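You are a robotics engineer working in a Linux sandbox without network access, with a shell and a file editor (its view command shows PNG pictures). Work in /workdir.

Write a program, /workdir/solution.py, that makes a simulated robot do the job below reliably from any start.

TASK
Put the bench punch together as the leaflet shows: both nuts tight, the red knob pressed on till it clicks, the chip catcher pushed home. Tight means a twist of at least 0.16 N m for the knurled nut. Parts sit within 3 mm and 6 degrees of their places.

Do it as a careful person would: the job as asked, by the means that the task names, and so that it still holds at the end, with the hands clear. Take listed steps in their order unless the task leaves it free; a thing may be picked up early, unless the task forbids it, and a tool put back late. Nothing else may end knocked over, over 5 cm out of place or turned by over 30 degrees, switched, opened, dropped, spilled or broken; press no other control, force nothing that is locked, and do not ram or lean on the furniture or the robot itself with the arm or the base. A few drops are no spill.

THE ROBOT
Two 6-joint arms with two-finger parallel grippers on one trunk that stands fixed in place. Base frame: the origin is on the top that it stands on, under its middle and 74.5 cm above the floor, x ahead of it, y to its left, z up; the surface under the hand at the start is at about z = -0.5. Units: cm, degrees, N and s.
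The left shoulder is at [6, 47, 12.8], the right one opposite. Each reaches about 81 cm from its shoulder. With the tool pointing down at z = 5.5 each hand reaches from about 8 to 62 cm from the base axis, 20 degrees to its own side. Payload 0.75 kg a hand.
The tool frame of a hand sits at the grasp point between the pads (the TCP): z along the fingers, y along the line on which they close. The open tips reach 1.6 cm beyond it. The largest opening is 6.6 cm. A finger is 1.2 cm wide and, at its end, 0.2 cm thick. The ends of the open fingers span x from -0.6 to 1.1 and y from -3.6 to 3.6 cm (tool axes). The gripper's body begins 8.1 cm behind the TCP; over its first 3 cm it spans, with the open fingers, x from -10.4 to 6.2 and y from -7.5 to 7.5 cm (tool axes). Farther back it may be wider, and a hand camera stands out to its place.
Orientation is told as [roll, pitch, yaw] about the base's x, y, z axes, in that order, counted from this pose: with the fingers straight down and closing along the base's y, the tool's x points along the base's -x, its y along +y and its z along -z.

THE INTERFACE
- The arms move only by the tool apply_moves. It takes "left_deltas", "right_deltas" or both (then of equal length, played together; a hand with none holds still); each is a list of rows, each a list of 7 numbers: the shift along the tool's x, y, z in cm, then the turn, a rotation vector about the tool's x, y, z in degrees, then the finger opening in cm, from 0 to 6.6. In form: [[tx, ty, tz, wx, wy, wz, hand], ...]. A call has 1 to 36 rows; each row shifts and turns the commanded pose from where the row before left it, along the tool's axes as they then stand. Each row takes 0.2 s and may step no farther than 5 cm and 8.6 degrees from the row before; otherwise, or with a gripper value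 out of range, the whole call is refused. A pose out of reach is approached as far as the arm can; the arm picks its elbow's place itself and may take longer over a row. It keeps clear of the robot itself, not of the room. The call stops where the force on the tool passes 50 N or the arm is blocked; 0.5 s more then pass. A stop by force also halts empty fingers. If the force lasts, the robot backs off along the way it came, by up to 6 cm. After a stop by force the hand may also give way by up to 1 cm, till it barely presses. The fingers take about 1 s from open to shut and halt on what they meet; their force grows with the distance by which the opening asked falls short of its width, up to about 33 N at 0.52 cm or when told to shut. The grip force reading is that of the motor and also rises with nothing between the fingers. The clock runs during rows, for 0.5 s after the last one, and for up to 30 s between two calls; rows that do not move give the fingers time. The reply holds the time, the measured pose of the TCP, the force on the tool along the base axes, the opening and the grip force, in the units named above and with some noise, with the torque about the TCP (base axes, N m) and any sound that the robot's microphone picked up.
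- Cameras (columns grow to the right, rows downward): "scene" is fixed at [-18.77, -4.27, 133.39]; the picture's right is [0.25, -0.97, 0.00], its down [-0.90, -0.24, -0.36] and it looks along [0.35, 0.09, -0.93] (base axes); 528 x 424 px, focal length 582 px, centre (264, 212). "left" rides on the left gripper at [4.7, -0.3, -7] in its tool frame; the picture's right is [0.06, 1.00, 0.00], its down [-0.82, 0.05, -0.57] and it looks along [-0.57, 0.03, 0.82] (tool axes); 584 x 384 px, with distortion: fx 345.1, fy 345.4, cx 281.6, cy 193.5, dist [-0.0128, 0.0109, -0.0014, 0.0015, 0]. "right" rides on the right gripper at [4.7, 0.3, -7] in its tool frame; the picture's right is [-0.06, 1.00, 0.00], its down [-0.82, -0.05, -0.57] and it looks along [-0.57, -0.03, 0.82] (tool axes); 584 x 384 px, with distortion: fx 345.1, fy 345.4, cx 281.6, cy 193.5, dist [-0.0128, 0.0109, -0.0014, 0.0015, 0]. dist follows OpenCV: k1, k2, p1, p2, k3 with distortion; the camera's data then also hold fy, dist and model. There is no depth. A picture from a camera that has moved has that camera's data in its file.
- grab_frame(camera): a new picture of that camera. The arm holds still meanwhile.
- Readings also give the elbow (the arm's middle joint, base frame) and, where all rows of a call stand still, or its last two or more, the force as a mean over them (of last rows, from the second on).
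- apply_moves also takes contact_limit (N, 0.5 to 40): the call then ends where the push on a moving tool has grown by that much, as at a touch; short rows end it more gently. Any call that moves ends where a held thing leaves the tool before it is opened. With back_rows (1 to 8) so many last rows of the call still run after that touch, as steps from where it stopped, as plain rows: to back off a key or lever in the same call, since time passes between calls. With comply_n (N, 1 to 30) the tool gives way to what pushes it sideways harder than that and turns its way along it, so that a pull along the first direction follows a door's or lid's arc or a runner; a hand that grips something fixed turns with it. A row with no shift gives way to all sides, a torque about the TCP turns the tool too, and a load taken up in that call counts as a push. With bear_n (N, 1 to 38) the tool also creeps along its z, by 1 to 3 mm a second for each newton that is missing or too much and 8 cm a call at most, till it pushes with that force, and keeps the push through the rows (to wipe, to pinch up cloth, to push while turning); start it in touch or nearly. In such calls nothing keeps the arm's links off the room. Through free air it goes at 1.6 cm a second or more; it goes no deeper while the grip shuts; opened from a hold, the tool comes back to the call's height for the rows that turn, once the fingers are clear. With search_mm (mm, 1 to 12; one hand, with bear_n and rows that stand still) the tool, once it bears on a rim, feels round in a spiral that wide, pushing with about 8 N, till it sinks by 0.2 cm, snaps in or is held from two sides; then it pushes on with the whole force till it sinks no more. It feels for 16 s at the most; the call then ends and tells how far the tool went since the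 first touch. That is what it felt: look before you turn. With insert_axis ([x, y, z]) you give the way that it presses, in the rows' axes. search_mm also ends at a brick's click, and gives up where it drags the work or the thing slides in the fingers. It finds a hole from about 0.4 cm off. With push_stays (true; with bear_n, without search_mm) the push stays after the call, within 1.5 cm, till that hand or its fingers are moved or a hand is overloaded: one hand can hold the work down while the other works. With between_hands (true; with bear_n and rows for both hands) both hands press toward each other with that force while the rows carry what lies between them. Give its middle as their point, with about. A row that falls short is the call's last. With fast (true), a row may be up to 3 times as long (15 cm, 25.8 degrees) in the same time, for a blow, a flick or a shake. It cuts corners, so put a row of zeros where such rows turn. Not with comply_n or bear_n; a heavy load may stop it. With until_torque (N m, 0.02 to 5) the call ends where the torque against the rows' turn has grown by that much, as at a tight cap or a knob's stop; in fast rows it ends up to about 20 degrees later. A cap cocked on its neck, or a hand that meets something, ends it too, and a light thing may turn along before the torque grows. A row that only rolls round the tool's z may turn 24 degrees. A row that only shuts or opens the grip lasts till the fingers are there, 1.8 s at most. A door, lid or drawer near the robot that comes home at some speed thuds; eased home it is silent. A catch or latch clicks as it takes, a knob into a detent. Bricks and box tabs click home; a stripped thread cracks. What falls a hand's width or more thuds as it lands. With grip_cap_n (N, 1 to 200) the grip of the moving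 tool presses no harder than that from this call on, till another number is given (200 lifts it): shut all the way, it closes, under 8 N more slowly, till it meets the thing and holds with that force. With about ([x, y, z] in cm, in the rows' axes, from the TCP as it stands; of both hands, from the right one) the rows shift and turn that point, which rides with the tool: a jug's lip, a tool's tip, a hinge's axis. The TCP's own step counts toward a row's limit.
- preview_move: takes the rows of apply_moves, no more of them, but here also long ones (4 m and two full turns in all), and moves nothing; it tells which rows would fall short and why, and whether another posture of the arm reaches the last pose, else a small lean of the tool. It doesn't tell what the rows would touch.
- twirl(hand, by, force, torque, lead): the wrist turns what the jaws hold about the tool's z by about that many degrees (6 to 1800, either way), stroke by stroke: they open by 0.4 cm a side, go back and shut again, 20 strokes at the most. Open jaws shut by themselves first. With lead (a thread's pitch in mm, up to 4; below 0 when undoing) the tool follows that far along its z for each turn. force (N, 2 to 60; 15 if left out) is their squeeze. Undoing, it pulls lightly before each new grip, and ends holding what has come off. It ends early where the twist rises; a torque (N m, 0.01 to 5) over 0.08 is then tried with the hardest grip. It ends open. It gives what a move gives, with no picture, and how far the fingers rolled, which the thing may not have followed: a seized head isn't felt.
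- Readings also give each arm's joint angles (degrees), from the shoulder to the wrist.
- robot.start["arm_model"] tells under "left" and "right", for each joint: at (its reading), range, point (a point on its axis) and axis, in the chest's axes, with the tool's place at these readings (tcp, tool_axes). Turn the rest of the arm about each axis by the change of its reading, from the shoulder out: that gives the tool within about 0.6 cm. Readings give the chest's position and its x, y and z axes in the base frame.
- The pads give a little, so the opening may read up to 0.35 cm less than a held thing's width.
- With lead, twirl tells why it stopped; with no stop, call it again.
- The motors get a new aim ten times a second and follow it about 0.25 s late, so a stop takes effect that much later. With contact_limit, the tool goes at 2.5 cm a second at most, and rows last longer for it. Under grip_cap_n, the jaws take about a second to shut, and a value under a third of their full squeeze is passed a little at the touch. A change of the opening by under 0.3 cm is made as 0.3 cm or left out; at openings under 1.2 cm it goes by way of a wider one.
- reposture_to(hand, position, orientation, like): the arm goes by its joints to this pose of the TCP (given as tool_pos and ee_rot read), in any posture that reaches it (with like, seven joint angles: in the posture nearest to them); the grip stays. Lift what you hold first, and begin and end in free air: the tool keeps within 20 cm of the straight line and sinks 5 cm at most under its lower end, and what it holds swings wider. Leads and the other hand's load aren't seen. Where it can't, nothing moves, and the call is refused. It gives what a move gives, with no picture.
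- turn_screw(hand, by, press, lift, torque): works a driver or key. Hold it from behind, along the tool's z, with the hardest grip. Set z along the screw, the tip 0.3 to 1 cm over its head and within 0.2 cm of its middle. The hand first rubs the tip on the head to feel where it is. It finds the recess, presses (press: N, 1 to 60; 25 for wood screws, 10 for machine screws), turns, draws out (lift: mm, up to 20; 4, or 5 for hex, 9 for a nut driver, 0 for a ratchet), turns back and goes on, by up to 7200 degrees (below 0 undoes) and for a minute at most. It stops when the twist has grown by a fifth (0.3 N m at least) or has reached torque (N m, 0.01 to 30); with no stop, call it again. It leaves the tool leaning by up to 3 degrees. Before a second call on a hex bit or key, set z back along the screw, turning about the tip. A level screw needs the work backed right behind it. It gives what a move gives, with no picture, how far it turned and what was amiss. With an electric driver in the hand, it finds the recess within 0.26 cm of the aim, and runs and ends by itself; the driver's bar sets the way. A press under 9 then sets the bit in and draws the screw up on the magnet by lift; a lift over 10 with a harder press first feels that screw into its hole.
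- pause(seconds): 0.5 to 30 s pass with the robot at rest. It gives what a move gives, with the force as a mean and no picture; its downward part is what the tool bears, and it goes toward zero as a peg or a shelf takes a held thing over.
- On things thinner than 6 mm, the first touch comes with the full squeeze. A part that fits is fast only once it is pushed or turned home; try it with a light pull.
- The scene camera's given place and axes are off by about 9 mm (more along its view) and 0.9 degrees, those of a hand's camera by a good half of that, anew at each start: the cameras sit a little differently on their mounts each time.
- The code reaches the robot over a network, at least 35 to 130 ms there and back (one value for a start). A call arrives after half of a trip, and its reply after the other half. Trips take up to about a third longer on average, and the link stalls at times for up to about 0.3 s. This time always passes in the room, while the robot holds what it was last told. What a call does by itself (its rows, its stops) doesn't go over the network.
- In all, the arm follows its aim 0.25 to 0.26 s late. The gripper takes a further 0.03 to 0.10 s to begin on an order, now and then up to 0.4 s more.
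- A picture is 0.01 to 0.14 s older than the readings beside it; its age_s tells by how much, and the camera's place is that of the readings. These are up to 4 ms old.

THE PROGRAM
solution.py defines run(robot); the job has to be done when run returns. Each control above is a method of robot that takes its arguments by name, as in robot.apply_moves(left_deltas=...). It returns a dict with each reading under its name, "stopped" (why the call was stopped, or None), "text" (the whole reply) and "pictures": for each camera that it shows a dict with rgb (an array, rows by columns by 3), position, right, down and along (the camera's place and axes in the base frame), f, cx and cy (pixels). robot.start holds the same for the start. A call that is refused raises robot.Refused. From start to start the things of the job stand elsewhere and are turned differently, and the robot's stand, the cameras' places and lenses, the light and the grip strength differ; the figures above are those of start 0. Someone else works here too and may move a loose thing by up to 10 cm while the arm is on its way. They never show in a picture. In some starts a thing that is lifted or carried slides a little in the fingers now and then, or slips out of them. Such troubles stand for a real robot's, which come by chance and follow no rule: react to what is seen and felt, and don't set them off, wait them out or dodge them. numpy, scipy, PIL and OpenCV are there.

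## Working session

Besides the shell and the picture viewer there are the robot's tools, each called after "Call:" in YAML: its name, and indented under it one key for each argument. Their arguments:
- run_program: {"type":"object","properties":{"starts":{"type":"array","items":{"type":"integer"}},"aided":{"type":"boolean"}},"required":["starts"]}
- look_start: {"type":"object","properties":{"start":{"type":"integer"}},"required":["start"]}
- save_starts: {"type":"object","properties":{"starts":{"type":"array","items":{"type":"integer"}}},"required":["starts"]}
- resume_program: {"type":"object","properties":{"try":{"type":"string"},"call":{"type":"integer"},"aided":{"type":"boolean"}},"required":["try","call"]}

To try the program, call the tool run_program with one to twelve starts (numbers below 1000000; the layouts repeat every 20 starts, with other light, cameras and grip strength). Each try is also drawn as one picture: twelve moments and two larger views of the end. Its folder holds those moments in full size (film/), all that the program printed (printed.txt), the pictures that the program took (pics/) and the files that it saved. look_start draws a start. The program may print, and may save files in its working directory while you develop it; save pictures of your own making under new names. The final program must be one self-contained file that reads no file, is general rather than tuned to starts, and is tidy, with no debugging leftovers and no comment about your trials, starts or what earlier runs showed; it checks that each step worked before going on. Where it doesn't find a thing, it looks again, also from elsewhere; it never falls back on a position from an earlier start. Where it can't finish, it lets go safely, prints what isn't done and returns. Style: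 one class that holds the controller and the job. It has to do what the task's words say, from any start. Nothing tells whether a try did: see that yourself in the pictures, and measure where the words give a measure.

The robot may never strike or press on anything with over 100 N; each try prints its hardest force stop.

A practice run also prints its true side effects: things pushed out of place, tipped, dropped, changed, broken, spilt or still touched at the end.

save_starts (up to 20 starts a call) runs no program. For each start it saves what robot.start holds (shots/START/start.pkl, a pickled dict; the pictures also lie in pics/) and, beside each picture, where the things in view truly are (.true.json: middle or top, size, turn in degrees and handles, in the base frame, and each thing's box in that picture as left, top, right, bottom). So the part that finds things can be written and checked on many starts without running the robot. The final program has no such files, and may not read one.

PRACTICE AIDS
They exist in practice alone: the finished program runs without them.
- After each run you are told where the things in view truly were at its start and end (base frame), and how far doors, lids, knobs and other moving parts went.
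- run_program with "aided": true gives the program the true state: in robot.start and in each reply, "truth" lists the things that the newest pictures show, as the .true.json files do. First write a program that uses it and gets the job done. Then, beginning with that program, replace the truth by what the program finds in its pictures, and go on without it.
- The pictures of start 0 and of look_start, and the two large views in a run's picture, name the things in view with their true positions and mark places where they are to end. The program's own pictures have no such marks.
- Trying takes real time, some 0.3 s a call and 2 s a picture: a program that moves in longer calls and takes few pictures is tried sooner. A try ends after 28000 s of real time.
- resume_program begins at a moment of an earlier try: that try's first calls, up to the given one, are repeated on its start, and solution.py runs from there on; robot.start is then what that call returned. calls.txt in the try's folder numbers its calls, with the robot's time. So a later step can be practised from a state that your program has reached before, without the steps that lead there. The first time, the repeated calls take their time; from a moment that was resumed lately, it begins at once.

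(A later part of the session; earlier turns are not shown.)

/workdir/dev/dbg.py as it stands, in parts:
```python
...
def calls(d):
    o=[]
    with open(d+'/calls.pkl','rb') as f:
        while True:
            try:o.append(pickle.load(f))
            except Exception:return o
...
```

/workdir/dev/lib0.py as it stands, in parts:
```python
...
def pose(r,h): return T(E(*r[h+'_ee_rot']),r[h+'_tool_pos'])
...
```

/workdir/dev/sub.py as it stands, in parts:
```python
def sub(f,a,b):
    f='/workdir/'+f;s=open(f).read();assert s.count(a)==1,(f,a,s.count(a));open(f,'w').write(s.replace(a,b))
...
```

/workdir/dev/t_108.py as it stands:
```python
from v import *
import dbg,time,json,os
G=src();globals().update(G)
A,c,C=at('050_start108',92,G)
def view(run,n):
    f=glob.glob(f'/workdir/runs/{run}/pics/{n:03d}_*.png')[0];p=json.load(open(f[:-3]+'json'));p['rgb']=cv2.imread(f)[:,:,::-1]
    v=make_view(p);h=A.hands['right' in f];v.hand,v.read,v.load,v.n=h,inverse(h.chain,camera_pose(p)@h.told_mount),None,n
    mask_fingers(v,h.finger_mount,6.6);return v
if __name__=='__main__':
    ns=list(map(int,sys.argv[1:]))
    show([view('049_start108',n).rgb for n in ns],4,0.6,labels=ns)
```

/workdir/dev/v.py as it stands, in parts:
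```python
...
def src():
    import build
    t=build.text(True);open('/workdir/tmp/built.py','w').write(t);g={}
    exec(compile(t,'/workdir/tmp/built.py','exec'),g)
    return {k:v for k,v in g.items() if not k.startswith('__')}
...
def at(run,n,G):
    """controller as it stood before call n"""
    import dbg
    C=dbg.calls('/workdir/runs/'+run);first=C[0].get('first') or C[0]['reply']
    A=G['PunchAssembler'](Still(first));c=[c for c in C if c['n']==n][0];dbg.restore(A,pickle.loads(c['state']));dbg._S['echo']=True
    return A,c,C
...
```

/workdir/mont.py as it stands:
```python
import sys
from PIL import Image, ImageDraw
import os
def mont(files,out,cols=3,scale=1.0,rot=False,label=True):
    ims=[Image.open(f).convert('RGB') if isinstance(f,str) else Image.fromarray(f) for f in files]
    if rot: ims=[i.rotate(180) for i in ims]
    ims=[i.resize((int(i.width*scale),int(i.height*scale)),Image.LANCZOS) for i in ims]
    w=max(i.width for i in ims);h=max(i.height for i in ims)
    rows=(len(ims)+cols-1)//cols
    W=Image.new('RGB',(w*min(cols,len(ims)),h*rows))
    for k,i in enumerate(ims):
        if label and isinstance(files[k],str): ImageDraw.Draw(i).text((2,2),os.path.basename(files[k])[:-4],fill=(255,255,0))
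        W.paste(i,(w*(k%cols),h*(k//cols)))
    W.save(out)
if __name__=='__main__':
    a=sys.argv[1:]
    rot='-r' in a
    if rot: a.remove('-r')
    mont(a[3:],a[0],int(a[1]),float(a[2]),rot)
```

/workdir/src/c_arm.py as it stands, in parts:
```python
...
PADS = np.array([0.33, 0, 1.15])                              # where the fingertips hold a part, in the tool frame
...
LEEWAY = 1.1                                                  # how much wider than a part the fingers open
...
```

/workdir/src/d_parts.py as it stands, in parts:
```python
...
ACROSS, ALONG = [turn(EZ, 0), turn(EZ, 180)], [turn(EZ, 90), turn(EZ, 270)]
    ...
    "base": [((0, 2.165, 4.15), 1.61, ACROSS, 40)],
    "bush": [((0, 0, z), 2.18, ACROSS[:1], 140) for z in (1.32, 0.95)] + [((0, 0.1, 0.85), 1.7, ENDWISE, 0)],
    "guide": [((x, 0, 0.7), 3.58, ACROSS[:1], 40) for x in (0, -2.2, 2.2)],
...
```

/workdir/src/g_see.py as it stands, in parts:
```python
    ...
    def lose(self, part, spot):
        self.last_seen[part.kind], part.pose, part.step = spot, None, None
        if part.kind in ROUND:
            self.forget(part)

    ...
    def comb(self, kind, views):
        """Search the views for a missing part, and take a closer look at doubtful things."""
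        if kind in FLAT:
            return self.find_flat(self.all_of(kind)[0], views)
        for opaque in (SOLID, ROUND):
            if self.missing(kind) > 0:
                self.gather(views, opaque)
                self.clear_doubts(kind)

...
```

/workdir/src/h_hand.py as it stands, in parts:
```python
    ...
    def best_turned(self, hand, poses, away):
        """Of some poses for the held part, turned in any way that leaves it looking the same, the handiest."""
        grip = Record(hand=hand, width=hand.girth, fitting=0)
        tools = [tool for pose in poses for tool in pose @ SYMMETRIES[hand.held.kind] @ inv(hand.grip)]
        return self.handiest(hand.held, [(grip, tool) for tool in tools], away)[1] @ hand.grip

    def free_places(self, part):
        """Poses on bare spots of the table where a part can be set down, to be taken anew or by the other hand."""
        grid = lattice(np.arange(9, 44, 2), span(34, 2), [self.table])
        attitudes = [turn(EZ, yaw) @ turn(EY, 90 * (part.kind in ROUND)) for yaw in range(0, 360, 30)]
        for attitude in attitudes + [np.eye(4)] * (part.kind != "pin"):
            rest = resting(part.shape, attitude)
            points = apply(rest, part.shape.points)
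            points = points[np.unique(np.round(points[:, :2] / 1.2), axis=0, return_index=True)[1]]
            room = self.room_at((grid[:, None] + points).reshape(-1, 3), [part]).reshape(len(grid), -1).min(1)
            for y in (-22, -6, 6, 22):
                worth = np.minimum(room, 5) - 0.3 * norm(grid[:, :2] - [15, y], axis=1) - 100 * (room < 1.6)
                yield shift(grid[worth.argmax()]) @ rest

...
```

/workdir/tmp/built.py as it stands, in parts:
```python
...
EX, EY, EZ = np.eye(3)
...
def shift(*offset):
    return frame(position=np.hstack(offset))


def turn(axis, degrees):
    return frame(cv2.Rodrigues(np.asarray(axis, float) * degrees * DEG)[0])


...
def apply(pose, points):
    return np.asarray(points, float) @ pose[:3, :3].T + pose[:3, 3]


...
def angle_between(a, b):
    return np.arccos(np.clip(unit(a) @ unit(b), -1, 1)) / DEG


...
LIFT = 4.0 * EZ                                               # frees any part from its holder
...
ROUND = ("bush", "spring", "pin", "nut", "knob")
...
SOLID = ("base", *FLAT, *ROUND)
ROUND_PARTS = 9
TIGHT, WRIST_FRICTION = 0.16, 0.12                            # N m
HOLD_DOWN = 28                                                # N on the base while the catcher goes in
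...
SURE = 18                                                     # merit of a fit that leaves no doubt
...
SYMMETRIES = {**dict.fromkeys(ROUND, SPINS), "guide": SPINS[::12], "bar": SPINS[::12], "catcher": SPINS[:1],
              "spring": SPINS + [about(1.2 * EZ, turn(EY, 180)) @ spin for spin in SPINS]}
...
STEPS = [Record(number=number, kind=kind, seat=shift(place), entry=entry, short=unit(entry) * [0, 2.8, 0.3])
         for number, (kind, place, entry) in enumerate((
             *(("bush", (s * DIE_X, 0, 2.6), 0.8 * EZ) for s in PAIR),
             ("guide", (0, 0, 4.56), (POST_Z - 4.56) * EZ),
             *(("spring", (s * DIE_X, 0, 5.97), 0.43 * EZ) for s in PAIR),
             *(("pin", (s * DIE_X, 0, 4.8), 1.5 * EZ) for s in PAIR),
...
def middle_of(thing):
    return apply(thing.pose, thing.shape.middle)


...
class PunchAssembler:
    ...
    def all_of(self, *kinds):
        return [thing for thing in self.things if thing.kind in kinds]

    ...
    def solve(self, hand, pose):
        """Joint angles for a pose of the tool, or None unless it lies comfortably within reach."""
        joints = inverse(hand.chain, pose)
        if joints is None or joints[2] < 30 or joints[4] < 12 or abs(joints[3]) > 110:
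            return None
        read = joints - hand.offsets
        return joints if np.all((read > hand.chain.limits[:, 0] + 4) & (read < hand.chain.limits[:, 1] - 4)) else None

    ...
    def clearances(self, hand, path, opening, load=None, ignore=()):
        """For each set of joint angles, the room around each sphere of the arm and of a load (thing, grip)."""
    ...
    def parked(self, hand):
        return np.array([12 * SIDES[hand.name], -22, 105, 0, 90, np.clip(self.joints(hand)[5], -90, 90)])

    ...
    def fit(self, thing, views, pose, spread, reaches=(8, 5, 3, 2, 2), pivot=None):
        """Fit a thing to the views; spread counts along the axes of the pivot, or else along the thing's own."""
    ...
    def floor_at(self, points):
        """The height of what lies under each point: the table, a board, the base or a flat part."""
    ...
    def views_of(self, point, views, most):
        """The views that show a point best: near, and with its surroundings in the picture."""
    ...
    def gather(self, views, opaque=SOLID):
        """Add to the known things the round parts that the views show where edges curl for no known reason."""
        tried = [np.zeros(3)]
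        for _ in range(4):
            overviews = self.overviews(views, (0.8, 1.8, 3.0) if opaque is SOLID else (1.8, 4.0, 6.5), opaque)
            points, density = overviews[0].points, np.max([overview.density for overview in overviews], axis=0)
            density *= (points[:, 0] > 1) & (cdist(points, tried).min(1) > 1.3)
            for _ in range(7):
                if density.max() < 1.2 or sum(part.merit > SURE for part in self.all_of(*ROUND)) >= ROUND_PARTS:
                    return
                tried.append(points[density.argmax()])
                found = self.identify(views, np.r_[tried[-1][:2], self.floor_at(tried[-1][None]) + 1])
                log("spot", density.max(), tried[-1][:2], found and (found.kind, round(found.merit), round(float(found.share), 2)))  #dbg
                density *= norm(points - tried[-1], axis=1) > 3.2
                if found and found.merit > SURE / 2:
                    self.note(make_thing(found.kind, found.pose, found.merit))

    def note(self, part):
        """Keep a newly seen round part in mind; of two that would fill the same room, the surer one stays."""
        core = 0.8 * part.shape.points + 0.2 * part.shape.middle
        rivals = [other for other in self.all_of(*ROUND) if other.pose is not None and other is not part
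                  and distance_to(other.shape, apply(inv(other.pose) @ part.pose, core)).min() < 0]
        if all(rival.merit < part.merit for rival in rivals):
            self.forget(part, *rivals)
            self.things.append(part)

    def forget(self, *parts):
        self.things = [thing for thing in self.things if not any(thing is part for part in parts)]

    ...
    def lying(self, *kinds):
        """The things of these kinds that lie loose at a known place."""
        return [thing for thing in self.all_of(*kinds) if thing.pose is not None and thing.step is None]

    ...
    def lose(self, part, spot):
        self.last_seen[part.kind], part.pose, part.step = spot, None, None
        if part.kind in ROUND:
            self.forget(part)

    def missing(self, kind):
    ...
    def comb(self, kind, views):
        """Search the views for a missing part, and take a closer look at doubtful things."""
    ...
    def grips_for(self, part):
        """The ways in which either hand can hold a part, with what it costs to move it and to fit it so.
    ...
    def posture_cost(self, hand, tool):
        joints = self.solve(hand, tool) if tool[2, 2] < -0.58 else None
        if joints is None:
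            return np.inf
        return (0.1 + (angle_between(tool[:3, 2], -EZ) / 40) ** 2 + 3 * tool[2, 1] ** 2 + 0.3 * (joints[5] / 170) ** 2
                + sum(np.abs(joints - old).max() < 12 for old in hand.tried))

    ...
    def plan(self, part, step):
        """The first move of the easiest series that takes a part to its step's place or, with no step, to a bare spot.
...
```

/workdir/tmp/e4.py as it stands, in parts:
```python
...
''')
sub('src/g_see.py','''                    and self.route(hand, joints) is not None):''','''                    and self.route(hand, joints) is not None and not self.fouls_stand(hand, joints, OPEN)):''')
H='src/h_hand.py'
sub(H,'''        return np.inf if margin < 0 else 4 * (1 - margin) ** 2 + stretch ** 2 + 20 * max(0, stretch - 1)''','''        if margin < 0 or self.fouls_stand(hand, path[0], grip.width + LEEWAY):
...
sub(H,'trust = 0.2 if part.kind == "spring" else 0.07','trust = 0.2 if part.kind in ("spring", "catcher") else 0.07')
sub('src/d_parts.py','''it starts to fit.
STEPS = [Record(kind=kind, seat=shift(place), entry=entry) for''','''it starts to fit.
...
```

View /workdir/tmp/a.png

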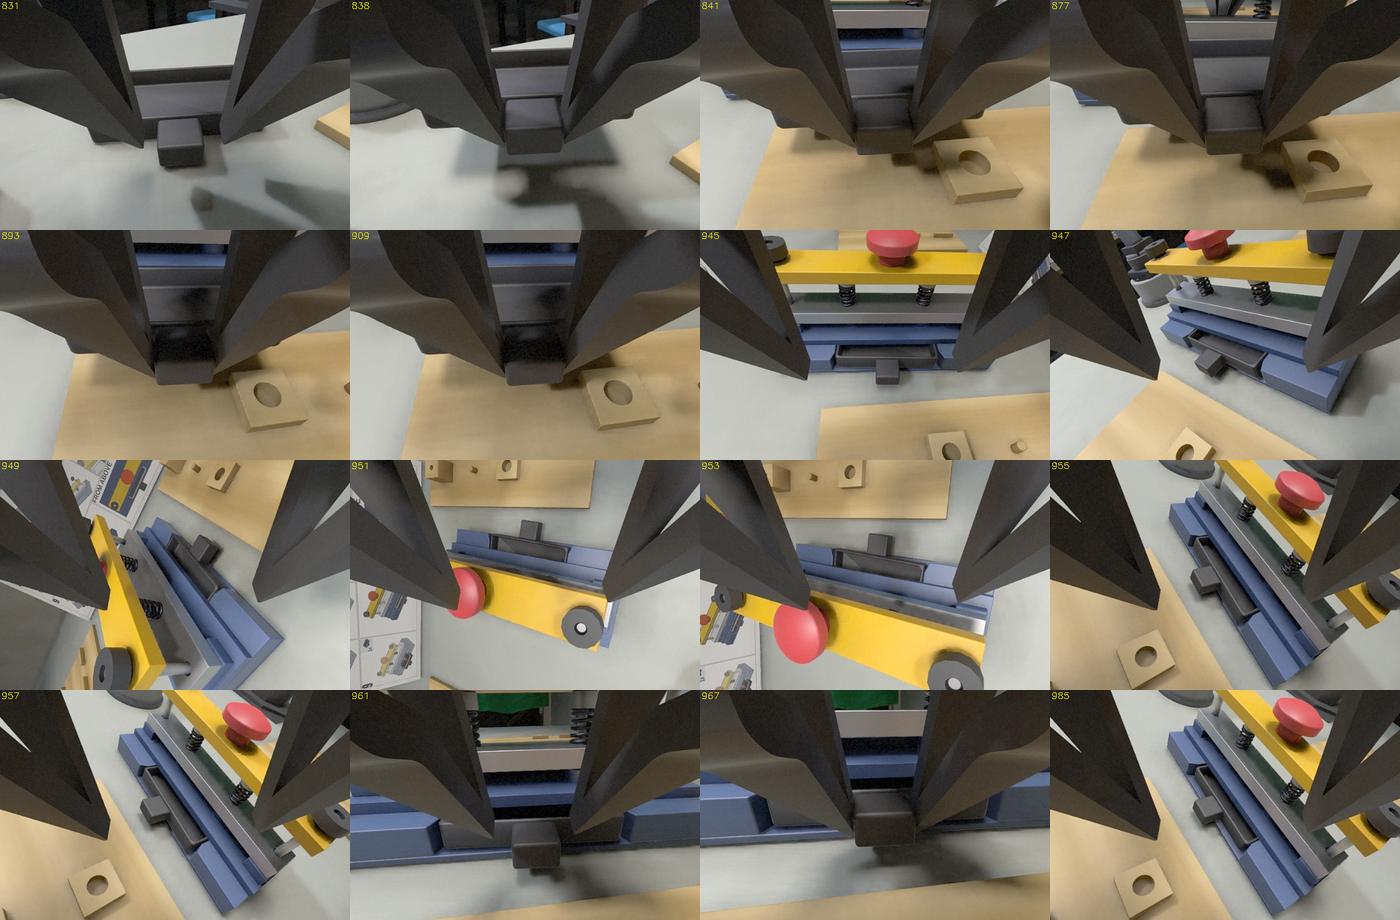

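```bash
cd /workdir/dev && cat sub.py && python3 - <<'E'
from sub import *
sub('g_see',"if density.max() < 1.2 or sum(part.merit > SURE for part in self.all_of(*ROUND)) >= ROUND_PARTS:","if density.max() < 1.2 or all(self.sure_of(kind) for kind in ROUND):")
sub('g_see','''    def note(self, part):''','''    def sure_of(self, kind):
        return sum(part.merit > SURE for part in self.all_of(kind)) >= sum(step.kind == kind for step in STEPS)

    def note(self, part):''')
sub('d_parts',"ROUND_PARTS = 9\n","")
E
cat > t_108c.py <<'E'
from t_108 import *
for run,sets in (('049_start108',([131,133,135,137,140],[162,164,167,169,171],[176,178,180,182,184,187,189,193,195,197,199,202,205,207,209,211,213,215,217,220,222,224],[228,230,232,234,236,238,240,242,245,247,249,252,254,256,259,261,263,265,267,269,271,273])),):
  for ns in sets:
    V=[view(run,n) for n in ns];o=[]
    for part in A.lying(*ROUND):
        vs=A.views_of(middle_of(part),V,4)
        f=A.fit(part,vs,part.pose,[0.3]*3+[3,3,0.01]);o.append('%s(%.0f,%.0f) %d %.0f %.2f'%(part.kind,*part.pose[:2,3],len(vs),f.merit,f.share))
    print(' | '.join(o))
E
python3 t_108c.py; cd ..; cat > solution.py <<'E'
def run(robot):
    print(robot.start["text"])
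E
```

```text
def sub(f,a,b):
    f='/workdir/'+f;s=open(f).read();assert s.count(a)==1,(f,a,s.count(a));open(f,'w').write(s.replace(a,b))
def between(f,a,b,new):
    f='/workdir/'+f;s=open(f).read();i=s.index(a);j=s.index(b,i) if b else len(s);open(f,'w').write(s[:i]+new+s[j:])
spring(28,-29) 3 21 0.76 | pin(30,-39) 3 22 0.84 | nut(12,-20) 2 18 0.94 | pin(24,-21) 3 19 0.79 | nut(9,-31) 4 35 0.93 | bush(20,-35) 4 -19 0.09 | spring(26,-25) 3 24 0.78 | knob(17,14) 0 -0 0.00
spring(28,-29) 4 -29 0.08 | pin(30,-39) 1 9 0.96 | nut(12,-20) 0 -0 0.00 | pin(24,-21) 4 30 0.78 | nut(9,-31) 1 5 0.91 | bush(20,-35) 2 -9 0.09 | spring(26,-25) 4 34 0.79 | knob(17,14) 0 -0 0.00
spring(28,-29) 4 -18 0.20 | pin(30,-39) 4 25 0.88 | nut(12,-20) 3 19 0.91 | pin(24,-21) 4 33 0.87 | nut(9,-31) 2 15 0.92 | bush(20,-35) 4 -17 0.11 | spring(26,-25) 4 38 0.82 | knob(17,14) 3 24 0.67
spring(28,-29) 4 -26 0.09 | pin(30,-39) 3 27 0.86 | nut(12,-20) 4 33 0.92 | pin(24,-21) 3 27 0.82 | nut(9,-31) 4 34 0.87 | bush(20,-35) 4 -16 0.11 | spring(26,-25) 3 31 0.85 | knob(17,14) 4 34 0.68Traceback (most recent call last):
  File "<stdin>", line 2, in <module>
  File "/workdir/dev/sub.py", line 2, in sub
    f='/workdir/'+f;s=open(f).read();assert s.count(a)==1,(f,a,s.count(a));open(f,'w').write(s.replace(a,b))
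                      ~~~~^^^
FileNotFoundError: [Errno 2] No such file or directory: '/workdir/g_see'
```

Call:
resume_program:
  try: "049_start117"
  call: 807

```text
start 117: the program ran to its end; ended at 1696 s after 0 calls; force stops 1, the hardest at 50 N; side effects: pp base is still touched; pp drawer is still touched; picture: runs/051_start117/film.png
truly, at the start (base frame, cm): bench punch base middle [26.0, -9.0, 5.2], turned -8.0 degrees; chip catcher middle [24.9, 33.6, 1.0], turned -7.0 degrees; guide block middle [45.7, 25.4, 2.0], turned -94.0 degrees; press bar middle [38.1, 25.9, 2.1], turned -94.0 degrees; die bush middle [26.4, -22.1, 1.0], turned -166.0 degrees; punch spring middle [34.5, -23.8, 1.3], turned -96.0 degrees; cutter pin middle [37.7, -34.8, 2.4], turned 127.0 degrees; die bush middle [35.4, -20.3, 0.9], turned 128.0 degrees; punch spring middle [29.2, -18.5, 1.3], turned -39.0 degrees; cutter pin middle [38.7, -27.8, 2.4], turned -150.0 degrees; knurled nut middle [32.1, -34.8, 0.8], turned 147.0 degrees; knurled nut middle [16.4, -20.7, 0.5], turned 84.0 degrees; palm knob middle [31.0, 17.8, 1.4], turned 8.0 degrees; punch parts board middle [30.7, -27.0, 1.1], turned -96.0 degrees; punch bar board middle [35.9, 26.1, 0.2], turned -94.0 degrees; punch leaflet middle [58.8, -7.9, 12.5], turned -96.0 degrees
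truly, at the end (base frame, cm): bench punch base middle [26.0, -9.1, 5.2], turned -8.0 degrees; chip catcher middle [25.0, -16.5, 1.1], turned -8.0 degrees; guide block middle [25.9, -9.1, 4.8], turned 172.0 degrees; press bar middle [26.0, -9.2, 9.8], turned 172.0 degrees; punch spring middle [29.9, -9.6, 6.5], turned -89.0 degrees; die bush middle [29.9, -9.7, 2.7], turned 163.0 degrees; punch spring middle [21.9, -8.5, 6.5], turned -17.0 degrees; knurled nut middle [36.1, -10.6, 10.7], turned 174.0 degrees; knurled nut middle [15.9, -7.6, 10.7], turned 148.0 degrees; palm knob middle [26.0, -9.2, 11.3], turned 1.0 degrees; punch parts board middle [30.7, -26.9, 1.1], turned -96.0 degrees; punch leaflet middle [58.8, -7.9, 12.5], turned -96.0 degrees; punch bar board middle [35.9, 26.1, 0.2], turned -94.0 degrees
time: 1696.0
left_tool_pos: [27.17, -4.55, 5.31]
left_ee_rot: [-5.2, 34.0, 58.4]
left_wrist_force: [-0.8, 3.6, 3.4]
left_moment: [-0.05, -0.03, 0.02]
left_width: 0.0
left_finger_force: 25.0
left_joint angles: [58.2, 32.9, 0.0, 82.6, 37.3, 49.2, 97.0]
left_elbow: [17.2, 28.88, 34.69]
right_tool_pos: [24.4, -19.64, 2.36]
right_ee_rot: [0.1, -20.6, 76.5]
right_wrist_force: [-1.1, -1.1, 3.4]
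right_moment: [-0.14, -0.29, -0.2]
right_width: 2.3
right_finger_force: 33.2
right_joint angles: [50.7, -0.2, 0.0, 136.7, 20.3, 26.4, -42.8]
right_elbow: [9.71, -42.48, 42.81]
left joints allow a turn about the tool's z of: [270.0, -70.0]
right joints allow a turn about the tool's z of: [220.0, -130.0]
chest position: [-0.02, 0.01, 12.81]
chest axes: [[1.0, 0.0, 0.0001], [0.0, 1.0, -0.0001], [-0.0001, 0.0001, 1.0]]
stops so far: 1, the hardest at 50 N
stopped in row 3 (right hand): the force on the tool passed its limit at 50 N (the readings are from after the stop); the commanded pose is now the measured one
```

```bash
cd /workdir && cp tmp/final_049.py solution.py && for r in 050_start117 045_start97; do grep "drive\|slid \|helper" runs/$r/log.txt | cut -c1-170; echo; done; cd dev; python3 - <<'E'
from v import *
import dbg
for d in sorted(glob.glob('/workdir/runs/045_*')+glob.glob('/workdir/runs/050_*')):
    C=[c for c in dbg.calls(d) if 'left_wrist_force' in c['reply']]
    F=sorted([(round(float(np.linalg.norm(c['reply'][h+'_wrist_force']))),c['n'],h[0]) for c in C for h in('left','right')])[::-1]
    print(d[-12:],C[-1]['n'],F[:7])
E
```

```text
 811  1705  144   helper 0 [-3.50 3.58 3.84]
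 820  1721  144   drive 0 0.69 [0.12 -0.02 0.08] [-5.50 -14.70 11.10] [-0.00 -0.03 -0.02] [4.10 -2.60 33.30]
 821  1723  144   drive 0 0.66 [0.13 -0.02 0.07] [-4.40 -16.20 12.40] [-0.00 -0.03 -0.02] [3.10 0.00 36.20]
 822  1725  144   drive 3 0.57 [0.12 -0.02 0.08] [-6.10 -18.80 11.70] [-0.00 -0.03 -0.01] [1.10 7.20 32.50]
 824  1728  144   drive 0 5.83 [0.12 -0.02 0.08] [-2.30 -11.20 13.10] [-0.01 -0.01 -0.01] [1.20 1.90 32.70]
 825  1730  144   drive 3 5.76 [0.11 -0.02 0.06] [-7.10 -24.60 20.40] [-0.02 -0.02 0.00] [1.10 3.50 28.60]
 826  1732  144   drive 6 5.44 [0.11 -0.02 0.06] [-7.90 -22.90 16.30] [-0.02 -0.02 0.00] [2.10 5.30 32.30]
 827  1734  144   drive 6 5.16 [0.11 -0.02 0.05] [-8.90 -24.70 16.90] [-0.02 -0.02 0.00] [3.40 5.70 32.30]
 828  1736  144   drive 9 4.69 [0.10 -0.02 0.04] [-7.20 -22.40 11.20] [-0.03 -0.04 0.02] [4.00 12.30 34.60]
 829  1737  144   drive 9 4.14 [0.06 -0.01 -0.03] [-7.30 -22.50 8.00] [-0.03 -0.04 0.02] [3.90 10.50 33.40]
 830  1739  144   drive 9 3.61 [0.06 -0.01 -0.01] [-6.80 -22.00 6.90] [-0.03 -0.04 0.02] [3.40 9.60 33.20]
 831  1741  144   drive 9 3.13 [0.04 -0.01 -0.05] [-6.30 -22.60 8.40] [-0.03 -0.04 0.02] [4.10 9.80 33.70]
 832  1742  144   drive 9 2.63 [0.05 -0.01 -0.06] [-7.30 -21.50 8.60] [-0.03 -0.04 0.02] [4.60 10.10 33.40]
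 833  1744  144   drive 9 2.16 [0.05 -0.01 -0.02] [-7.40 -21.20 5.60] [-0.03 -0.04 0.02] [4.10 8.50 34.20]
 834  1746  144   drive 9 1.66 [0.03 -0.00 -0.03] [-7.50 -22.20 6.10] [-0.03 -0.04 0.02] [2.90 8.60 34.50]
 835  1748  144   drive 9 1.16 [0.08 -0.01 -0.04] [-6.20 -22.10 7.60] [-0.03 -0.04 0.02] [3.10 9.70 35.00]
 836  1750  144   drive 9 0.79 [0.09 -0.01 -0.07] [-8.40 -26.40 8.80] [-0.03 -0.04 0.02] [3.20 9.80 33.60]
 837  1751  144   drive 9 0.76 [0.11 -0.02 -0.09] [-8.70 -28.80 9.90] [-0.03 -0.04 0.02] [3.50 8.30 33.30]
 838  1753  144   drive 12 0.71 [0.13 -0.02 -0.06] [-8.60 -28.80 5.90] [-0.03 -0.04 0.03] [3.30 14.80 35.00]
 840  1755  144   slid [0.10 -0.05 -0.12 -0.89 0.02 0.22] TRUE [-0.03 -2.33 1.50]t1 y-9 base [0.71 -0.17 0.31]

 850  1786  136   helper 0 [0.06 3.57 3.79]
 859  1802  136   drive 0 0.62 [0.08 -0.00 0.06] [-7.10 -11.70 6.10] [-0.04 -0.05 -0.03] [0.60 4.90 34.30]
 860  1804  136   drive 0 0.61 [0.07 -0.00 0.05] [-6.00 -12.70 7.20] [-0.04 -0.04 -0.03] [0.40 5.60 34.50]
 861  1806  136   drive 3 0.59 [0.06 -0.00 0.05] [-4.70 -14.10 4.50] [-0.05 -0.05 -0.02] [-1.30 11.40 35.60]
 863  1810  136   drive 0 5.85 [0.08 -0.00 0.10] [-3.40 -9.50 11.70] [-0.03 -0.01 -0.02] [3.80 -3.50 31.00]
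 864  1811  136   drive 3 5.74 [0.04 -0.00 0.01] [-8.70 -21.10 16.80] [-0.03 -0.01 -0.02] [-2.30 10.10 32.40]
 865  1813  136   drive 6 5.72 [0.04 -0.00 -0.01] [-8.60 -23.80 10.70] [-0.03 -0.03 -0.01] [0.80 10.90 35.40]
 866  1815  136   drive 9 5.43 [-0.05 0.00 0.00] [-5.70 -20.90 8.90] [-0.03 -0.02 -0.01] [1.70 11.20 30.90]
 867  1817  136   drive 12 5.07 [-0.09 0.01 -0.01] [-6.20 -24.20 7.80] [-0.04 -0.07 0.01] [3.30 12.80 29.90]
 868  1818  136   drive 12 4.69 [-0.08 0.00 -0.01] [-5.10 -24.10 7.50] [-0.07 -0.09 0.02] [3.80 9.50 29.70]
 869  1820  136   drive 12 4.22 [-0.06 0.00 0.01] [-8.10 -21.90 6.40] [-0.06 -0.09 0.02] [3.20 10.60 29.30]
 870  1822  136   drive 12 3.61 [-0.09 0.00 0.02] [-7.50 -21.90 3.00] [-0.07 -0.09 0.02] [3.80 12.80 29.80]
 871  1824  136   drive 12 2.93 [-0.08 0.00 -0.08] [-6.70 -21.60 3.20] [-0.07 -0.10 0.02] [2.90 10.10 29.40]
 872  1826  136   drive 12 2.39 [-0.07 0.00 -0.05] [-6.40 -22.60 1.80] [-0.06 -0.10 0.02] [3.50 11.20 29.40]
 873  1827  136   drive 12 1.77 [-0.11 0.01 -0.06] [-5.90 -20.50 1.80] [-0.06 -0.10 0.02] [3.60 11.20 29.80]
 874  1829  136   drive 12 1.11 [-0.09 0.01 -0.10] [-7.10 -23.20 2.00] [-0.06 -0.10 0.02] [3.80 11.20 29.40]
 875  1831  136   drive 12 0.57 [-0.04 0.00 -0.14] [-8.20 -25.90 4.50] [-0.06 -0.10 0.02] [2.00 8.80 28.40]
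 876  1833  136   drive 12 0.54 [-0.04 0.00 -0.13] [-4.20 -21.10 0.00] [-0.07 -0.10 0.02] [4.10 10.90 29.80]
 877  1834  136   drive 15 0.53 [-0.03 0.00 -0.11] [-4.10 -22.80 -3.80] [-0.14 -0.31 0.03] [4.90 7.70 27.30]
 879  1836  136   slid [-0.04 0.11 -0.18 -0.99 -0.03 -0.05] TRUE [0.03 -2.30 1.50]t0 y-3 base [0.56 -0.07 0.17]

/045_start68 1058 [(32, 1037, 'l'), (31, 1033, 'l'), (30, 1045, 'l'), (30, 1044, 'l'), (30, 1034, 'l'), (29, 1046, 'l'), (29, 1043, 'l')]
/045_start70 890 [(36, 877, 'r'), (35, 878, 'l'), (34, 878, 'r'), (34, 870, 'l'), (32, 876, 'l'), (32, 875, 'l'), (32, 872, 'l')]
/045_start81 884 [(46, 871, 'r'), (44, 870, 'r'), (38, 871, 'l'), (36, 869, 'l'), (36, 868, 'l'), (36, 867, 'l'), (36, 865, 'l')]
/045_start82 1166 [(40, 1142, 'r'), (39, 1147, 'r'), (39, 1145, 'r'), (37, 1154, 'r'), (36, 1148, 'r'), (36, 1146, 'r'), (35, 1153, 'r')]
/045_start84 768 [(40, 750, 'r'), (39, 751, 'r'), (38, 754, 'r'), (38, 753, 'r'), (38, 752, 'r'), (37, 755, 'r'), (37, 749, 'r')]
/045_start85 833 [(31, 812, 'r'), (30, 813, 'r'), (30, 811, 'r'), (29, 818, 'r'), (29, 814, 'r'), (28, 820, 'r'), (28, 819, 'r')]
/045_start89 864 [(29, 852, 'r'), (28, 847, 'r'), (28, 845, 'r'), (27, 844, 'r'), (27, 843, 'r'), (27, 840, 'r'), (27, 839, 'r')]
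/045_start92 798 [(42, 786, 'l'), (41, 785, 'l'), (40, 786, 'r'), (38, 781, 'r'), (37, 785, 'r'), (37, 784, 'r'), (37, 778, 'r')]
/045_start95 915 [(37, 900, 'r'), (37, 897, 'r'), (37, 896, 'r'), (36, 903, 'r'), (36, 901, 'r'), (36, 898, 'r'), (36, 895, 'r')]
/045_start97 889 [(37, 865, 'l'), (37, 861, 'l'), (35, 860, 'l'), (35, 859, 'l'), (34, 864, 'l'), (33, 870, 'l'), (33, 867, 'l')]
050_start108 908 [(36, 888, 'l'), (34, 895, 'l'), (34, 894, 'l'), (34, 893, 'l'), (34, 891, 'l'), (34, 890, 'l'), (34, 889, 'l')]
050_start117 850 [(38, 838, 'l'), (37, 828, 'l'), (36, 835, 'l'), (36, 834, 'l'), (36, 821, 'l'), (35, 836, 'l'), (35, 833, 'l')]
```

```bash
cd /workdir/dev && python3 - <<'E'
from sub import *
sub('src/g_see.py',"if density.max() < 1.2 or sum(part.merit > SURE for part in self.all_of(*ROUND)) >= ROUND_PARTS:","if density.max() < 1.2 or all(self.sure_of(kind) for kind in ROUND):")
sub('src/g_see.py','''    def note(self, part):''','''    def sure_of(self, kind):
        """Whether all parts of a kind have been seen beyond doubt."""
        return sum(part.merit > SURE for part in self.all_of(kind)) >= sum(step.kind == kind for step in STEPS)

    def note(self, part):''')
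sub('src/d_parts.py',"ROUND_PARTS = 9\n","")
sub('src/g_see.py','''        """Search the views for a missing part, and take a closer look at doubtful things."""
''','''        """Forget parts that the views show to be gone, search them for a missing one, and look closer at doubtful ones."""
        for part in self.lying(*ROUND):
            if self.fit(part, self.views_of(middle_of(part), views, 4), part.pose, [0.3] * 3 + [3, 3, 0.01]).merit < -5:
                self.lose(part, middle_of(part))
''')
E
cat moved.py; python3 moved.py 050_start117 2>&1 | tail -20; sed -n '/^ 720 /,/^ 793 /p' ../runs/050_start117/log.txt | grep -v preview | cut -c1-190
```

```text
"""print truth changes over a run"""
import sys,dbg,numpy as np
C=dbg.calls('/workdir/runs/'+sys.argv[1]);last={}
for c in C:
    for t in c['reply'].get('truth') or []:
        k=dbg.KIND[t['name']]
        if len(sys.argv)>2 and k not in sys.argv[2:]: continue
        p=np.array(t['centre'])
        if all(np.abs(p-o).max()>.25 for o in last.get(k,[])):
            print(c['n'],k,t['centre'],t['yaw'],t['tilt']);last.setdefault(k,[]).append(p)
814 catcher [24.4, -18.9, 2.3] -9.0 5
816 catcher [24.4, -18.8, 1.9] -9.0 5
817 catcher [24.5, -17.5, 1.7] -9.0 5
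819 catcher [24.6, -16.9, 1.1] -9.0 4
820 catcher [24.8, -16.6, 0.9] -9.0 2
826 catcher [24.9, -16.1, 1.0] -9.0 0
827 catcher [24.9, -15.8, 1.0] -9.0 0
828 catcher [25.0, -15.4, 0.9] -10.0 1
829 catcher [25.1, -14.8, 0.8] -10.0 1
829 parts board [30.7, -26.7, 1.1] -96.0 0
830 catcher [25.1, -14.3, 0.8] -10.0 1
830 parts board [30.6, -26.4, 1.1] -97.0 0
831 catcher [25.2, -13.8, 0.8] -10.0 1
831 parts board [30.6, -26.1, 1.1] -98.0 0
832 catcher [25.3, -13.3, 0.8] -10.0 1
833 catcher [25.4, -12.8, 0.8] -10.0 1
833 parts board [30.5, -25.7, 1.1] -99.0 0
834 catcher [25.5, -12.4, 0.8] -10.0 1
835 catcher [25.5, -11.9, 0.8] -9.0 1
836 catcher [25.6, -11.5, 0.8] -9.0 1
 720  1508  115 plan catcher 2.33 r19:2.0 r19:1.6 [23.89 -17.68]
 722  1516  115   before grip 0.50 90.05 [0.00 0.05 0.01 0.03 0.02 -1.16]
 726  1523  115     sneak 3 [-0.18 -0.38 -0.36] [0.01 0.20 0.36 0.03 -0.51 0.01]
 727  1524  115   gripped catcher 2.30 2.36
 729  1527  115   in hand catcher 0.45 47.92 True [0.01 0.06 -0.01 0.22 0.07 0.43]
 729  1527  115 TROUBLE 11 there is no room for the hand at the catcher
 736  1538  116   in hand catcher 0.50 52.05 True [0.00 0.02 -0.01 0.06 0.30 -0.11]
 742  1549  119   base 0.67 804.56 True [0.09 -0.20 0.06 0.27 0.35 0.49]
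 746  1558  120 inspect catcher 2 catcher 0.73 77.45 tilt 1.34 [9.36 -19.21 -0.80] [0.19 0.33 -0.19]
 747  1564  121 plan catcher 2.17 r21:1.8 r19:1.6 [24.02 -17.90]
 749  1570  121   before grip 0.08 17.47 [0.15 0.04 0.00 -0.02 0.03 0.57]
 749  1570  121 TROUBLE 11 the catcher is no longer where it was seen
 751  1573  123   base 0.69 805.16 True [-0.02 -0.01 0.06 0.26 0.34 0.02]
 755  1582  124 inspect catcher 2 catcher 0.16 -49.62 tilt 22.22 [11.79 -18.60 0.19] [2.43 0.61 0.99]
 765  1594  137 flat catcher 0.75 [165.80 166.39 165.37 167.49 166.29 149.69] [8.15 -28.58 -0.90]
 770  1612  138 inspect catcher 2 catcher 0.72 81.18 tilt 0.65 [8.15 -28.61 -0.80] [-0.00 -0.03 0.09]
 773  1619  139 plan catcher 5.20 r10:1.5 r9:1.5 r19:1.8 r19:1.6 [7.47 -22.65]
 775  1624  139   before grip 0.59 113.04 [-0.10 -0.02 0.02 0.02 0.28 0.04]
 779  1631  139     sneak 3 [0.23 -0.02 -0.03] [0.46 0.21 -0.09 0.38 -0.02 0.12]
 780  1632  139   gripped catcher 2.30 2.36
 782  1635  139   in hand catcher 0.37 25.55 True [0.04 -0.04 -0.01 -0.80 4.12 -0.04]
 784  1638  139   in hand catcher 0.28 24.31 True [0.01 0.00 0.05 -0.71 0.55 0.15]
 792  1653  140 inspect catcher 2 catcher 0.68 67.12 tilt 0.70 [9.08 -19.61 -0.85] [0.00 0.29 -0.02]
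 793  1660  141 plan catcher 2.19 r20:1.8 r19:1.6 [24.00 -17.91]
```

```bash
cd /workdir/dev && cat > t_108d.py <<'E'
from t_108 import *
A.forget(*A.lying('bush'));A.last_seen={}
A.comb('bush',[view('049_start108',n) for n in [162,164,167,169,171]])
print([(t.kind,t.step,np.round(t.pose[:3,3],1),round(t.merit),round(angle_between(t.pose[:3,2],EZ))) for t in A.all_of(*ROUND)],A.last_seen)
A.park=lambda *h:None;A.fouls_stand=lambda *a:False
for h in A.hands: h.read=A.parked(h)-h.offsets
m=A.plan(A.lying('bush')[0],STEPS[1]);print(m and m.cost)
if not m:
    for s in A.lying('spring'): print(A.plan(s,None) is not None)
E
python3 t_108d.py
```

```text
   0     0    2 spot 10.51 [27.50 -31.50] ('spring', 22, 0.73)
   0     0    4 spot 7.64 [28.75 -24.50] ('bush', 21, 0.72)
[('pin', None, array([ 29.7, -39.5,   4. ]), 34, 180), ('nut', None, array([ 12.2, -19.9,   0.1]), 26, 1), ('pin', None, array([ 24.5, -21. ,   0.1]), 21, 2), ('nut', None, array([  9.1, -31.2,   0.1]), 24, 1), ('spring', None, array([ 25.7, -24.9,   0.2]), 29, 0), ('knob', None, array([17.1, 14.5,  0.2]), 37, 1), ('bush', 0, array([19.6, -6.3,  1.9]), 42, 0), ('spring', None, array([ 27.4, -31.4,   0.2]), 22, 0), ('bush', None, array([ 28.9, -24.8,   1.7]), 21, 179)] {'spring': array([ 27.723, -29.186,   1.328])}
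None
   0     0    7 plan spring 1.79 r0:1.5 r0:1.5 [27.16 -13.71]
True
   0     0    9 plan spring 1.76 r0:1.5 r0:1.5 [27.16 -13.71]
True
```

```bash
cd /workdir/dev && cat >> t_108d.py <<'E'
b=A.lying('bush')[0]
def best(b):
    o=[]
    for g in A.grips_for(b):
        for tool in b.pose@SYMMETRIES['bush']@inv(g.pose):
            if np.isfinite(A.posture_cost(g.hand,tool)):
                j=A.solve(g.hand,tool);r=A.clearances(g.hand,[j],g.width,ignore=[b])[0];r2=A.clearances(g.hand,[j],g.width+LEEWAY,ignore=[b])[0]
                o.append((round(min(r.min(),r2.min()),2),int(r.argmin()),g.width,round(angle_between(tool[:3,2],-EZ)),np.round(apply(tool,PADS),2).tolist()))
    print(sorted(o)[::-1][:4])
best(b);print(A.table,b.pose,A.floor_at(b.pose[None,:3,3]))
A.forget(*A.lying('spring'));best(b)
m=A.plan(b,STEPS[1]);print(m and m.cost)
b.pose=shift(0,0,0.08)@b.pose;best(b);m=A.plan(b,STEPS[1]);print(m and m.cost)
E
python3 t_108d.py | tail -14; cat ../src/c_arm.py
```

```text
True
   0     0    9 plan spring 1.76 r0:1.5 r0:1.5 [27.16 -13.71]
True
[(np.float64(-0.2), 29, 2.18, 39, [28.91, -24.83, 0.75]), (np.float64(-0.25), 35, 2.18, 51, [28.91, -24.83, 0.75]), (np.float64(-0.3), 4, 2.18, 39, [28.92, -24.83, 0.38]), (np.float64(-0.38), 5, 2.18, 51, [28.92, -24.83, 0.38])]
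-0.7375798209720129 [[ -1.      0.      0.016  28.897]
 [ -0.      1.     -0.007 -24.824]
 [ -0.016  -0.007  -1.      1.696]
 [  0.      0.      0.      1.   ]] [0.062]
[(np.float64(0.06), 4, 2.18, 41, [28.91, -24.83, 0.75]), (np.float64(0.05), 42, 2.18, 41, [28.91, -24.83, 0.75]), (np.float64(0.02), 47, 2.18, 51, [28.91, -24.83, 0.75]), (np.float64(-0.0), 4, 2.18, 41, [28.91, -24.83, 0.75])]
   0     0   13 plan bush 17.60 r40:6.7 r49:3.9 r0:1.6 r0:1.6 r39:2.7 r50:2.3 [8.43 -14.00]
18.849053045056245
[(np.float64(0.08), 47, 2.18, 41, [28.91, -24.83, 0.83]), (np.float64(0.05), 42, 2.18, 41, [28.91, -24.83, 0.83]), (np.float64(0.01), 28, 2.18, 51, [28.91, -24.83, 0.83]), (np.float64(-0.0), 4, 2.18, 41, [28.91, -24.83, 0.83])]
   0     0   16 plan bush 17.58 r40:6.7 r49:3.9 r0:1.6 r0:1.6 r39:2.7 r50:2.3 [8.43 -14.00]
18.82872631195436


# ---------------------------------------------------------------------------- the arms

SIDES = {"left": 1, "right": -1}
FINGERS_DOWN = turn(EY, 180)
JOINT_AXES = (2, 1, 1, 2, 1, 2)
STIFFNESS = np.array([1.25, 4.2, 4.0, 0.9, 1.5, 0.35])        # N m for each degree that a joint lags its aim
FRICTION_LAG = np.array([0.27, 0.75, 0.4, 0.1, 0.1, 0.22])    # degrees of lag that friction alone holds
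SAG = np.array([0, -0.45, 0.05, 0, 0, 0])                     # degrees of lag that weight usually adds
RUN_UP = np.array([0.25, 0.4, 0.4, 0.4, 0.4, 0.7])            # degrees that each joint turns to be sure of its lag
WIGGLE_RATES = np.array([0, 0, 0, 1.05, 1.4, 0.75])           # radians of phase for each row
OPEN = 6.6
PADS = np.array([0.33, 0, 1.15])                              # where the fingertips hold a part, in the tool frame
TIPS = np.array([0.38, 0, 1.55])
LEEWAY = 1.1                                                  # how much wider than a part the fingers open
TRAVEL_GAP, ARM_GAP = 2.6, 1.6
LIFT = 4.0 * EZ                                               # frees any part from its holder
REGRIP = 2.5                                                  # what setting a part down costs in a plan
STAND = make_shape(boxes=[(-14, 17, y - 10.5, y + 10.5, -2, 0) for y in (-47, 47)],
                   rods=[(0, 0, 5.8, -2, 3), (0, 0, 2.5, 0, 90),
                         *((6, y, radius, 0, top) for y in (-47, 47) for radius, top in ((10.3, 0.7), (9, 8), (7.8, 16)))])


def make_chain(start, hand):
    """Link lengths and joint ranges of one arm; the left arm's angles are counted like the right one's."""
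    model = start["arm_model"][hand]
    points, used = np.array(model["point"]), [0, 1, 3, 4, 5, 6]
    upper = points[3] - points[1]
    return Record(shoulder=points[1] + start["chest position"], upper=norm(upper), fore=norm(points[5] - points[3]),
                  hand=norm(model["tcp"] - points[5]), crook=angle_between(upper, EZ) * np.sign(
                      upper[:2] @ (points[5] - points[1])[:2]) - model["at"][1],
                  limits=np.array(model["range"])[used], used=used,
                  signs=np.where(np.array(JOINT_AXES) == 2, -SIDES[hand], 1))


def link_frames(chain, joints):
    """The frames of the six joints and, last, of the tool."""
    links = (chain.shoulder, (0, 0, 0), turn(EY, chain.crook)[:3, 2] * chain.upper, EZ * chain.fore, (0, 0, 0), (0, 0, 0))
    pose, frames = np.eye(4), []
    for link, axis, angle in zip(links, JOINT_AXES, joints):
        pose = pose @ frame(cv2.Rodrigues(np.eye(3)[axis] * angle * DEG)[0], link)
        frames.append(pose)
    return frames + [pose @ shift(0, 0, chain.hand)]


def forward(chain, joints):
    return link_frames(chain, joints)[-1]


def jacobian(chain, joints):
    """Shift (cm) and turn (rad) of the tool along the base axes for one radian of each joint."""
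    *frames, tool = link_frames(chain, joints)
    axes = np.array([pose[:3, axis] for pose, axis in zip(frames, JOINT_AXES)])
    return np.c_[np.cross(axes, tool[:3, 3] - np.array(frames)[:, :3, 3]), axes].T


def inverse(chain, pose):
    """Joint angles, elbow up and wrist bent forward, for a pose of the tool; None beyond the arm's length."""
    wrist = pose[:3, 3] - chain.hand * pose[:3, 2] - chain.shoulder
    length = norm(wrist)
    if not 3 < length < chain.upper + chain.fore - 0.05:
        return None
    raised = np.arccos((chain.upper ** 2 + length ** 2 - chain.fore ** 2) / (2 * chain.upper * length)) / DEG
    lowered = np.arccos((chain.fore ** 2 + length ** 2 - chain.upper ** 2) / (2 * chain.fore * length)) / DEG
    slope, waist = angle_between(wrist, EZ), heading(wrist)
    shoulder = slope - raised - chain.crook
    rest = (turn(EZ, waist) @ turn(EY, slope + lowered))[:3, :3].T @ pose[:3, :3]
    return np.array([waist, shoulder, slope + lowered - shoulder, heading(rest[:, 2]),
                     np.arccos(np.clip(rest[2, 2], -1, 1)) / DEG, heading([-rest[2, 0], rest[2, 1]])])


def finger_edges(width):
    """The edges of both fingers that the hand's own camera sees, in the tool frame."""
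    lines = np.array([[(0.87, -0.01, 1.56), (-0.118, -0.01, 1.56)], [(-0.118, -0.015, 1.56), (-1.768, 0.446, -3)],
                      [(0.87, 0.2, 1.56), (1.466, 1.49, -1.4)]]) + EY * width / 2
    return Record(shape=make_shape(lines=np.vstack([lines, lines * [1, -1, 1]]), spacing=0.12))


def mask_fingers(view, camera_from_tool, width):
    blade = [(0.87, 0, 1.54), (-0.11, 0, 1.54), (0.87, 0.19, 1.54), (-2.3, 0.6, -4.5), (1.95, 2.56, -3.85),
             (1.95, 0.55, -3.85), (-2.3, 3, -4.5)]
    for side in (-1, 1):
        root = list(itertools.product((-2.3, 2.45 - 0.15 * side), (1.5, 6), (-4.4, -4.8)))
        for corners in (blade, root):
            pixels = project(view, apply(camera_from_tool, (corners + EY * width / 2) * [1, side, 1]))
            hull = cv2.convexHull(np.round(pixels).astype(np.int32))
            cv2.fillConvexPoly(view.free, hull, 0)
            cv2.polylines(view.free, [hull], True, 0, 7)


def gripper_spheres(width, lens):
    """Spheres (x, y, z, radius) in the tool frame that cover the gripper; the finger ends come first."""
    spheres = []
    for z in (1.42, 1.05, 0.55, -0.1, -0.95, -2.0, -3.2, -4.6, -6.5):
        rise = 1.54 - max(z, -4.6)
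        radius = min(0.1 + 0.17 * rise, 1.1)
        for x in np.linspace(radius - 0.11 - 0.363 * rise, 0.87 + 0.2 * rise + 0.8 * (z < -4) - radius, 3):
            spheres += [(x, side * (width / 2 + 0.1 * rise + radius), z, radius) for side in (-1, 1)]
    spheres += [(x, y, -9.3, 1.35) for x in (-1, 1) for y in np.linspace(-6.4, 6.4, 9)]
    spheres += [(*(lens + [0.5, 0, -0.7]), 1.3), (3.3, 0, -8.7, 1.0), (5.2, 0, -8.0, 1.1)]
    spheres += [(x, y, z, 2.2) for x, z in ((-9.7, -12.6), (-7.3, -13.6)) for y in (-1.5, 1.5)]
    spheres += [(-0.7, 0, z, 3.6) for z in (-12.5, -16)] + [(0, 0, -20, 4.5)]
    return np.array(spheres)
```

```bash
cd /workdir/dev && python3 - <<'E'
from sub import *
s=open('/workdir/src/d_parts.py').read()
for k in ('2.18','1.69','2.64','4.36'):
    sub('src/d_parts.py',k+', ACROSS[:1], 140)',k+', ACROSS[:1], 180)')
sub('src/h_hand.py','''        for attitude in attitudes + [np.eye(4)] * (part.kind != "pin"):''','''        for attitude in attitudes + [np.eye(4)] * (part.kind != "pin") + [turn(EY, 180)] * bool(part.pose[2, 2] < -0.5):''')
E
time python3 t_108d.py | cut -c1-200 | grep -v "^ \[\|^\[("
```

```text
   0     0    3 spot 10.51 [27.50 -31.50] ('spring', 22, 0.73)
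   0     0    4 spot 7.64 [28.75 -24.50] ('bush', 21, 0.72)
   0     0   11 plan bush 18.16 r0:2.6 r0:2.2 l49:6.1 l40:3.4 r39:2.8 r50:2.3 [13.09 2.32]
19.409314130909596
-0.7375798209720129 [[ -1.      0.      0.016  28.897]
   0     0   19 plan bush 17.60 r40:6.7 r49:3.9 r0:1.6 r0:1.6 r39:2.7 r50:2.3 [8.43 -14.00]
18.849053045056245
   0     0   26 plan bush 17.58 r40:6.7 r49:3.9 r0:1.6 r0:1.6 r39:2.7 r50:2.3 [8.43 -14.00]
18.82872631195436
real	0m26.307s
user	0m26.524s
sys	0m0.088s
```

```bash
cd /workdir/dev && python3 - <<'E'
from sub import *
sub('src/h_hand.py','''        for attitude in attitudes + [np.eye(4)] * (part.kind != "pin") + [turn(EY, 180)] * bool(part.pose[2, 2] < -0.5):''','''        if part.kind in ROUND:
            attitudes += [turn(EY, 180)] + [np.eye(4)] * (part.kind != "pin" or part.pose is None)
        for attitude in attitudes:''')
sub('src/h_hand.py','''to be taken anew or by the other hand."""''','''to be taken anew or by the other hand.

        A pin may topple off its tip, so it is stood up only to get it out of the hand.
        """''')
E
cat > t_pin.py <<'E'
from v import *
import dbg
G=src();globals().update(G)
A,c,C=at('050_start108',245,G);h=[h for h in A.hands if h.held][0];A.fouls_stand=lambda *a:False
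print(h.held.kind,A.best_turned(h,A.free_places(h.held),LIFT))
E
python3 t_pin.py; python3 t_108d.py | cut -c1-200 | grep plan; cd ..; python3 build.py dev x_full
```

```text
pin [[ 0.707 -0.707  0.    14.999]
 [ 0.707  0.707  0.     6.   ]
 [-0.     0.     1.    -0.818]
 [ 0.     0.     0.     1.   ]]
   0     0   12 plan bush 18.16 r0:2.6 r0:2.2 l49:6.1 l40:3.4 r39:2.8 r50:2.3 [13.09 2.32]
   0     0   21 plan bush 17.60 r40:6.7 r49:3.9 r0:1.6 r0:1.6 r39:2.7 r50:2.3 [8.43 -14.00]
   0     0   30 plan bush 17.58 r40:6.7 r49:3.9 r0:1.6 r0:1.6 r39:2.7 r50:2.3 [8.43 -14.00]
1971 lines
```

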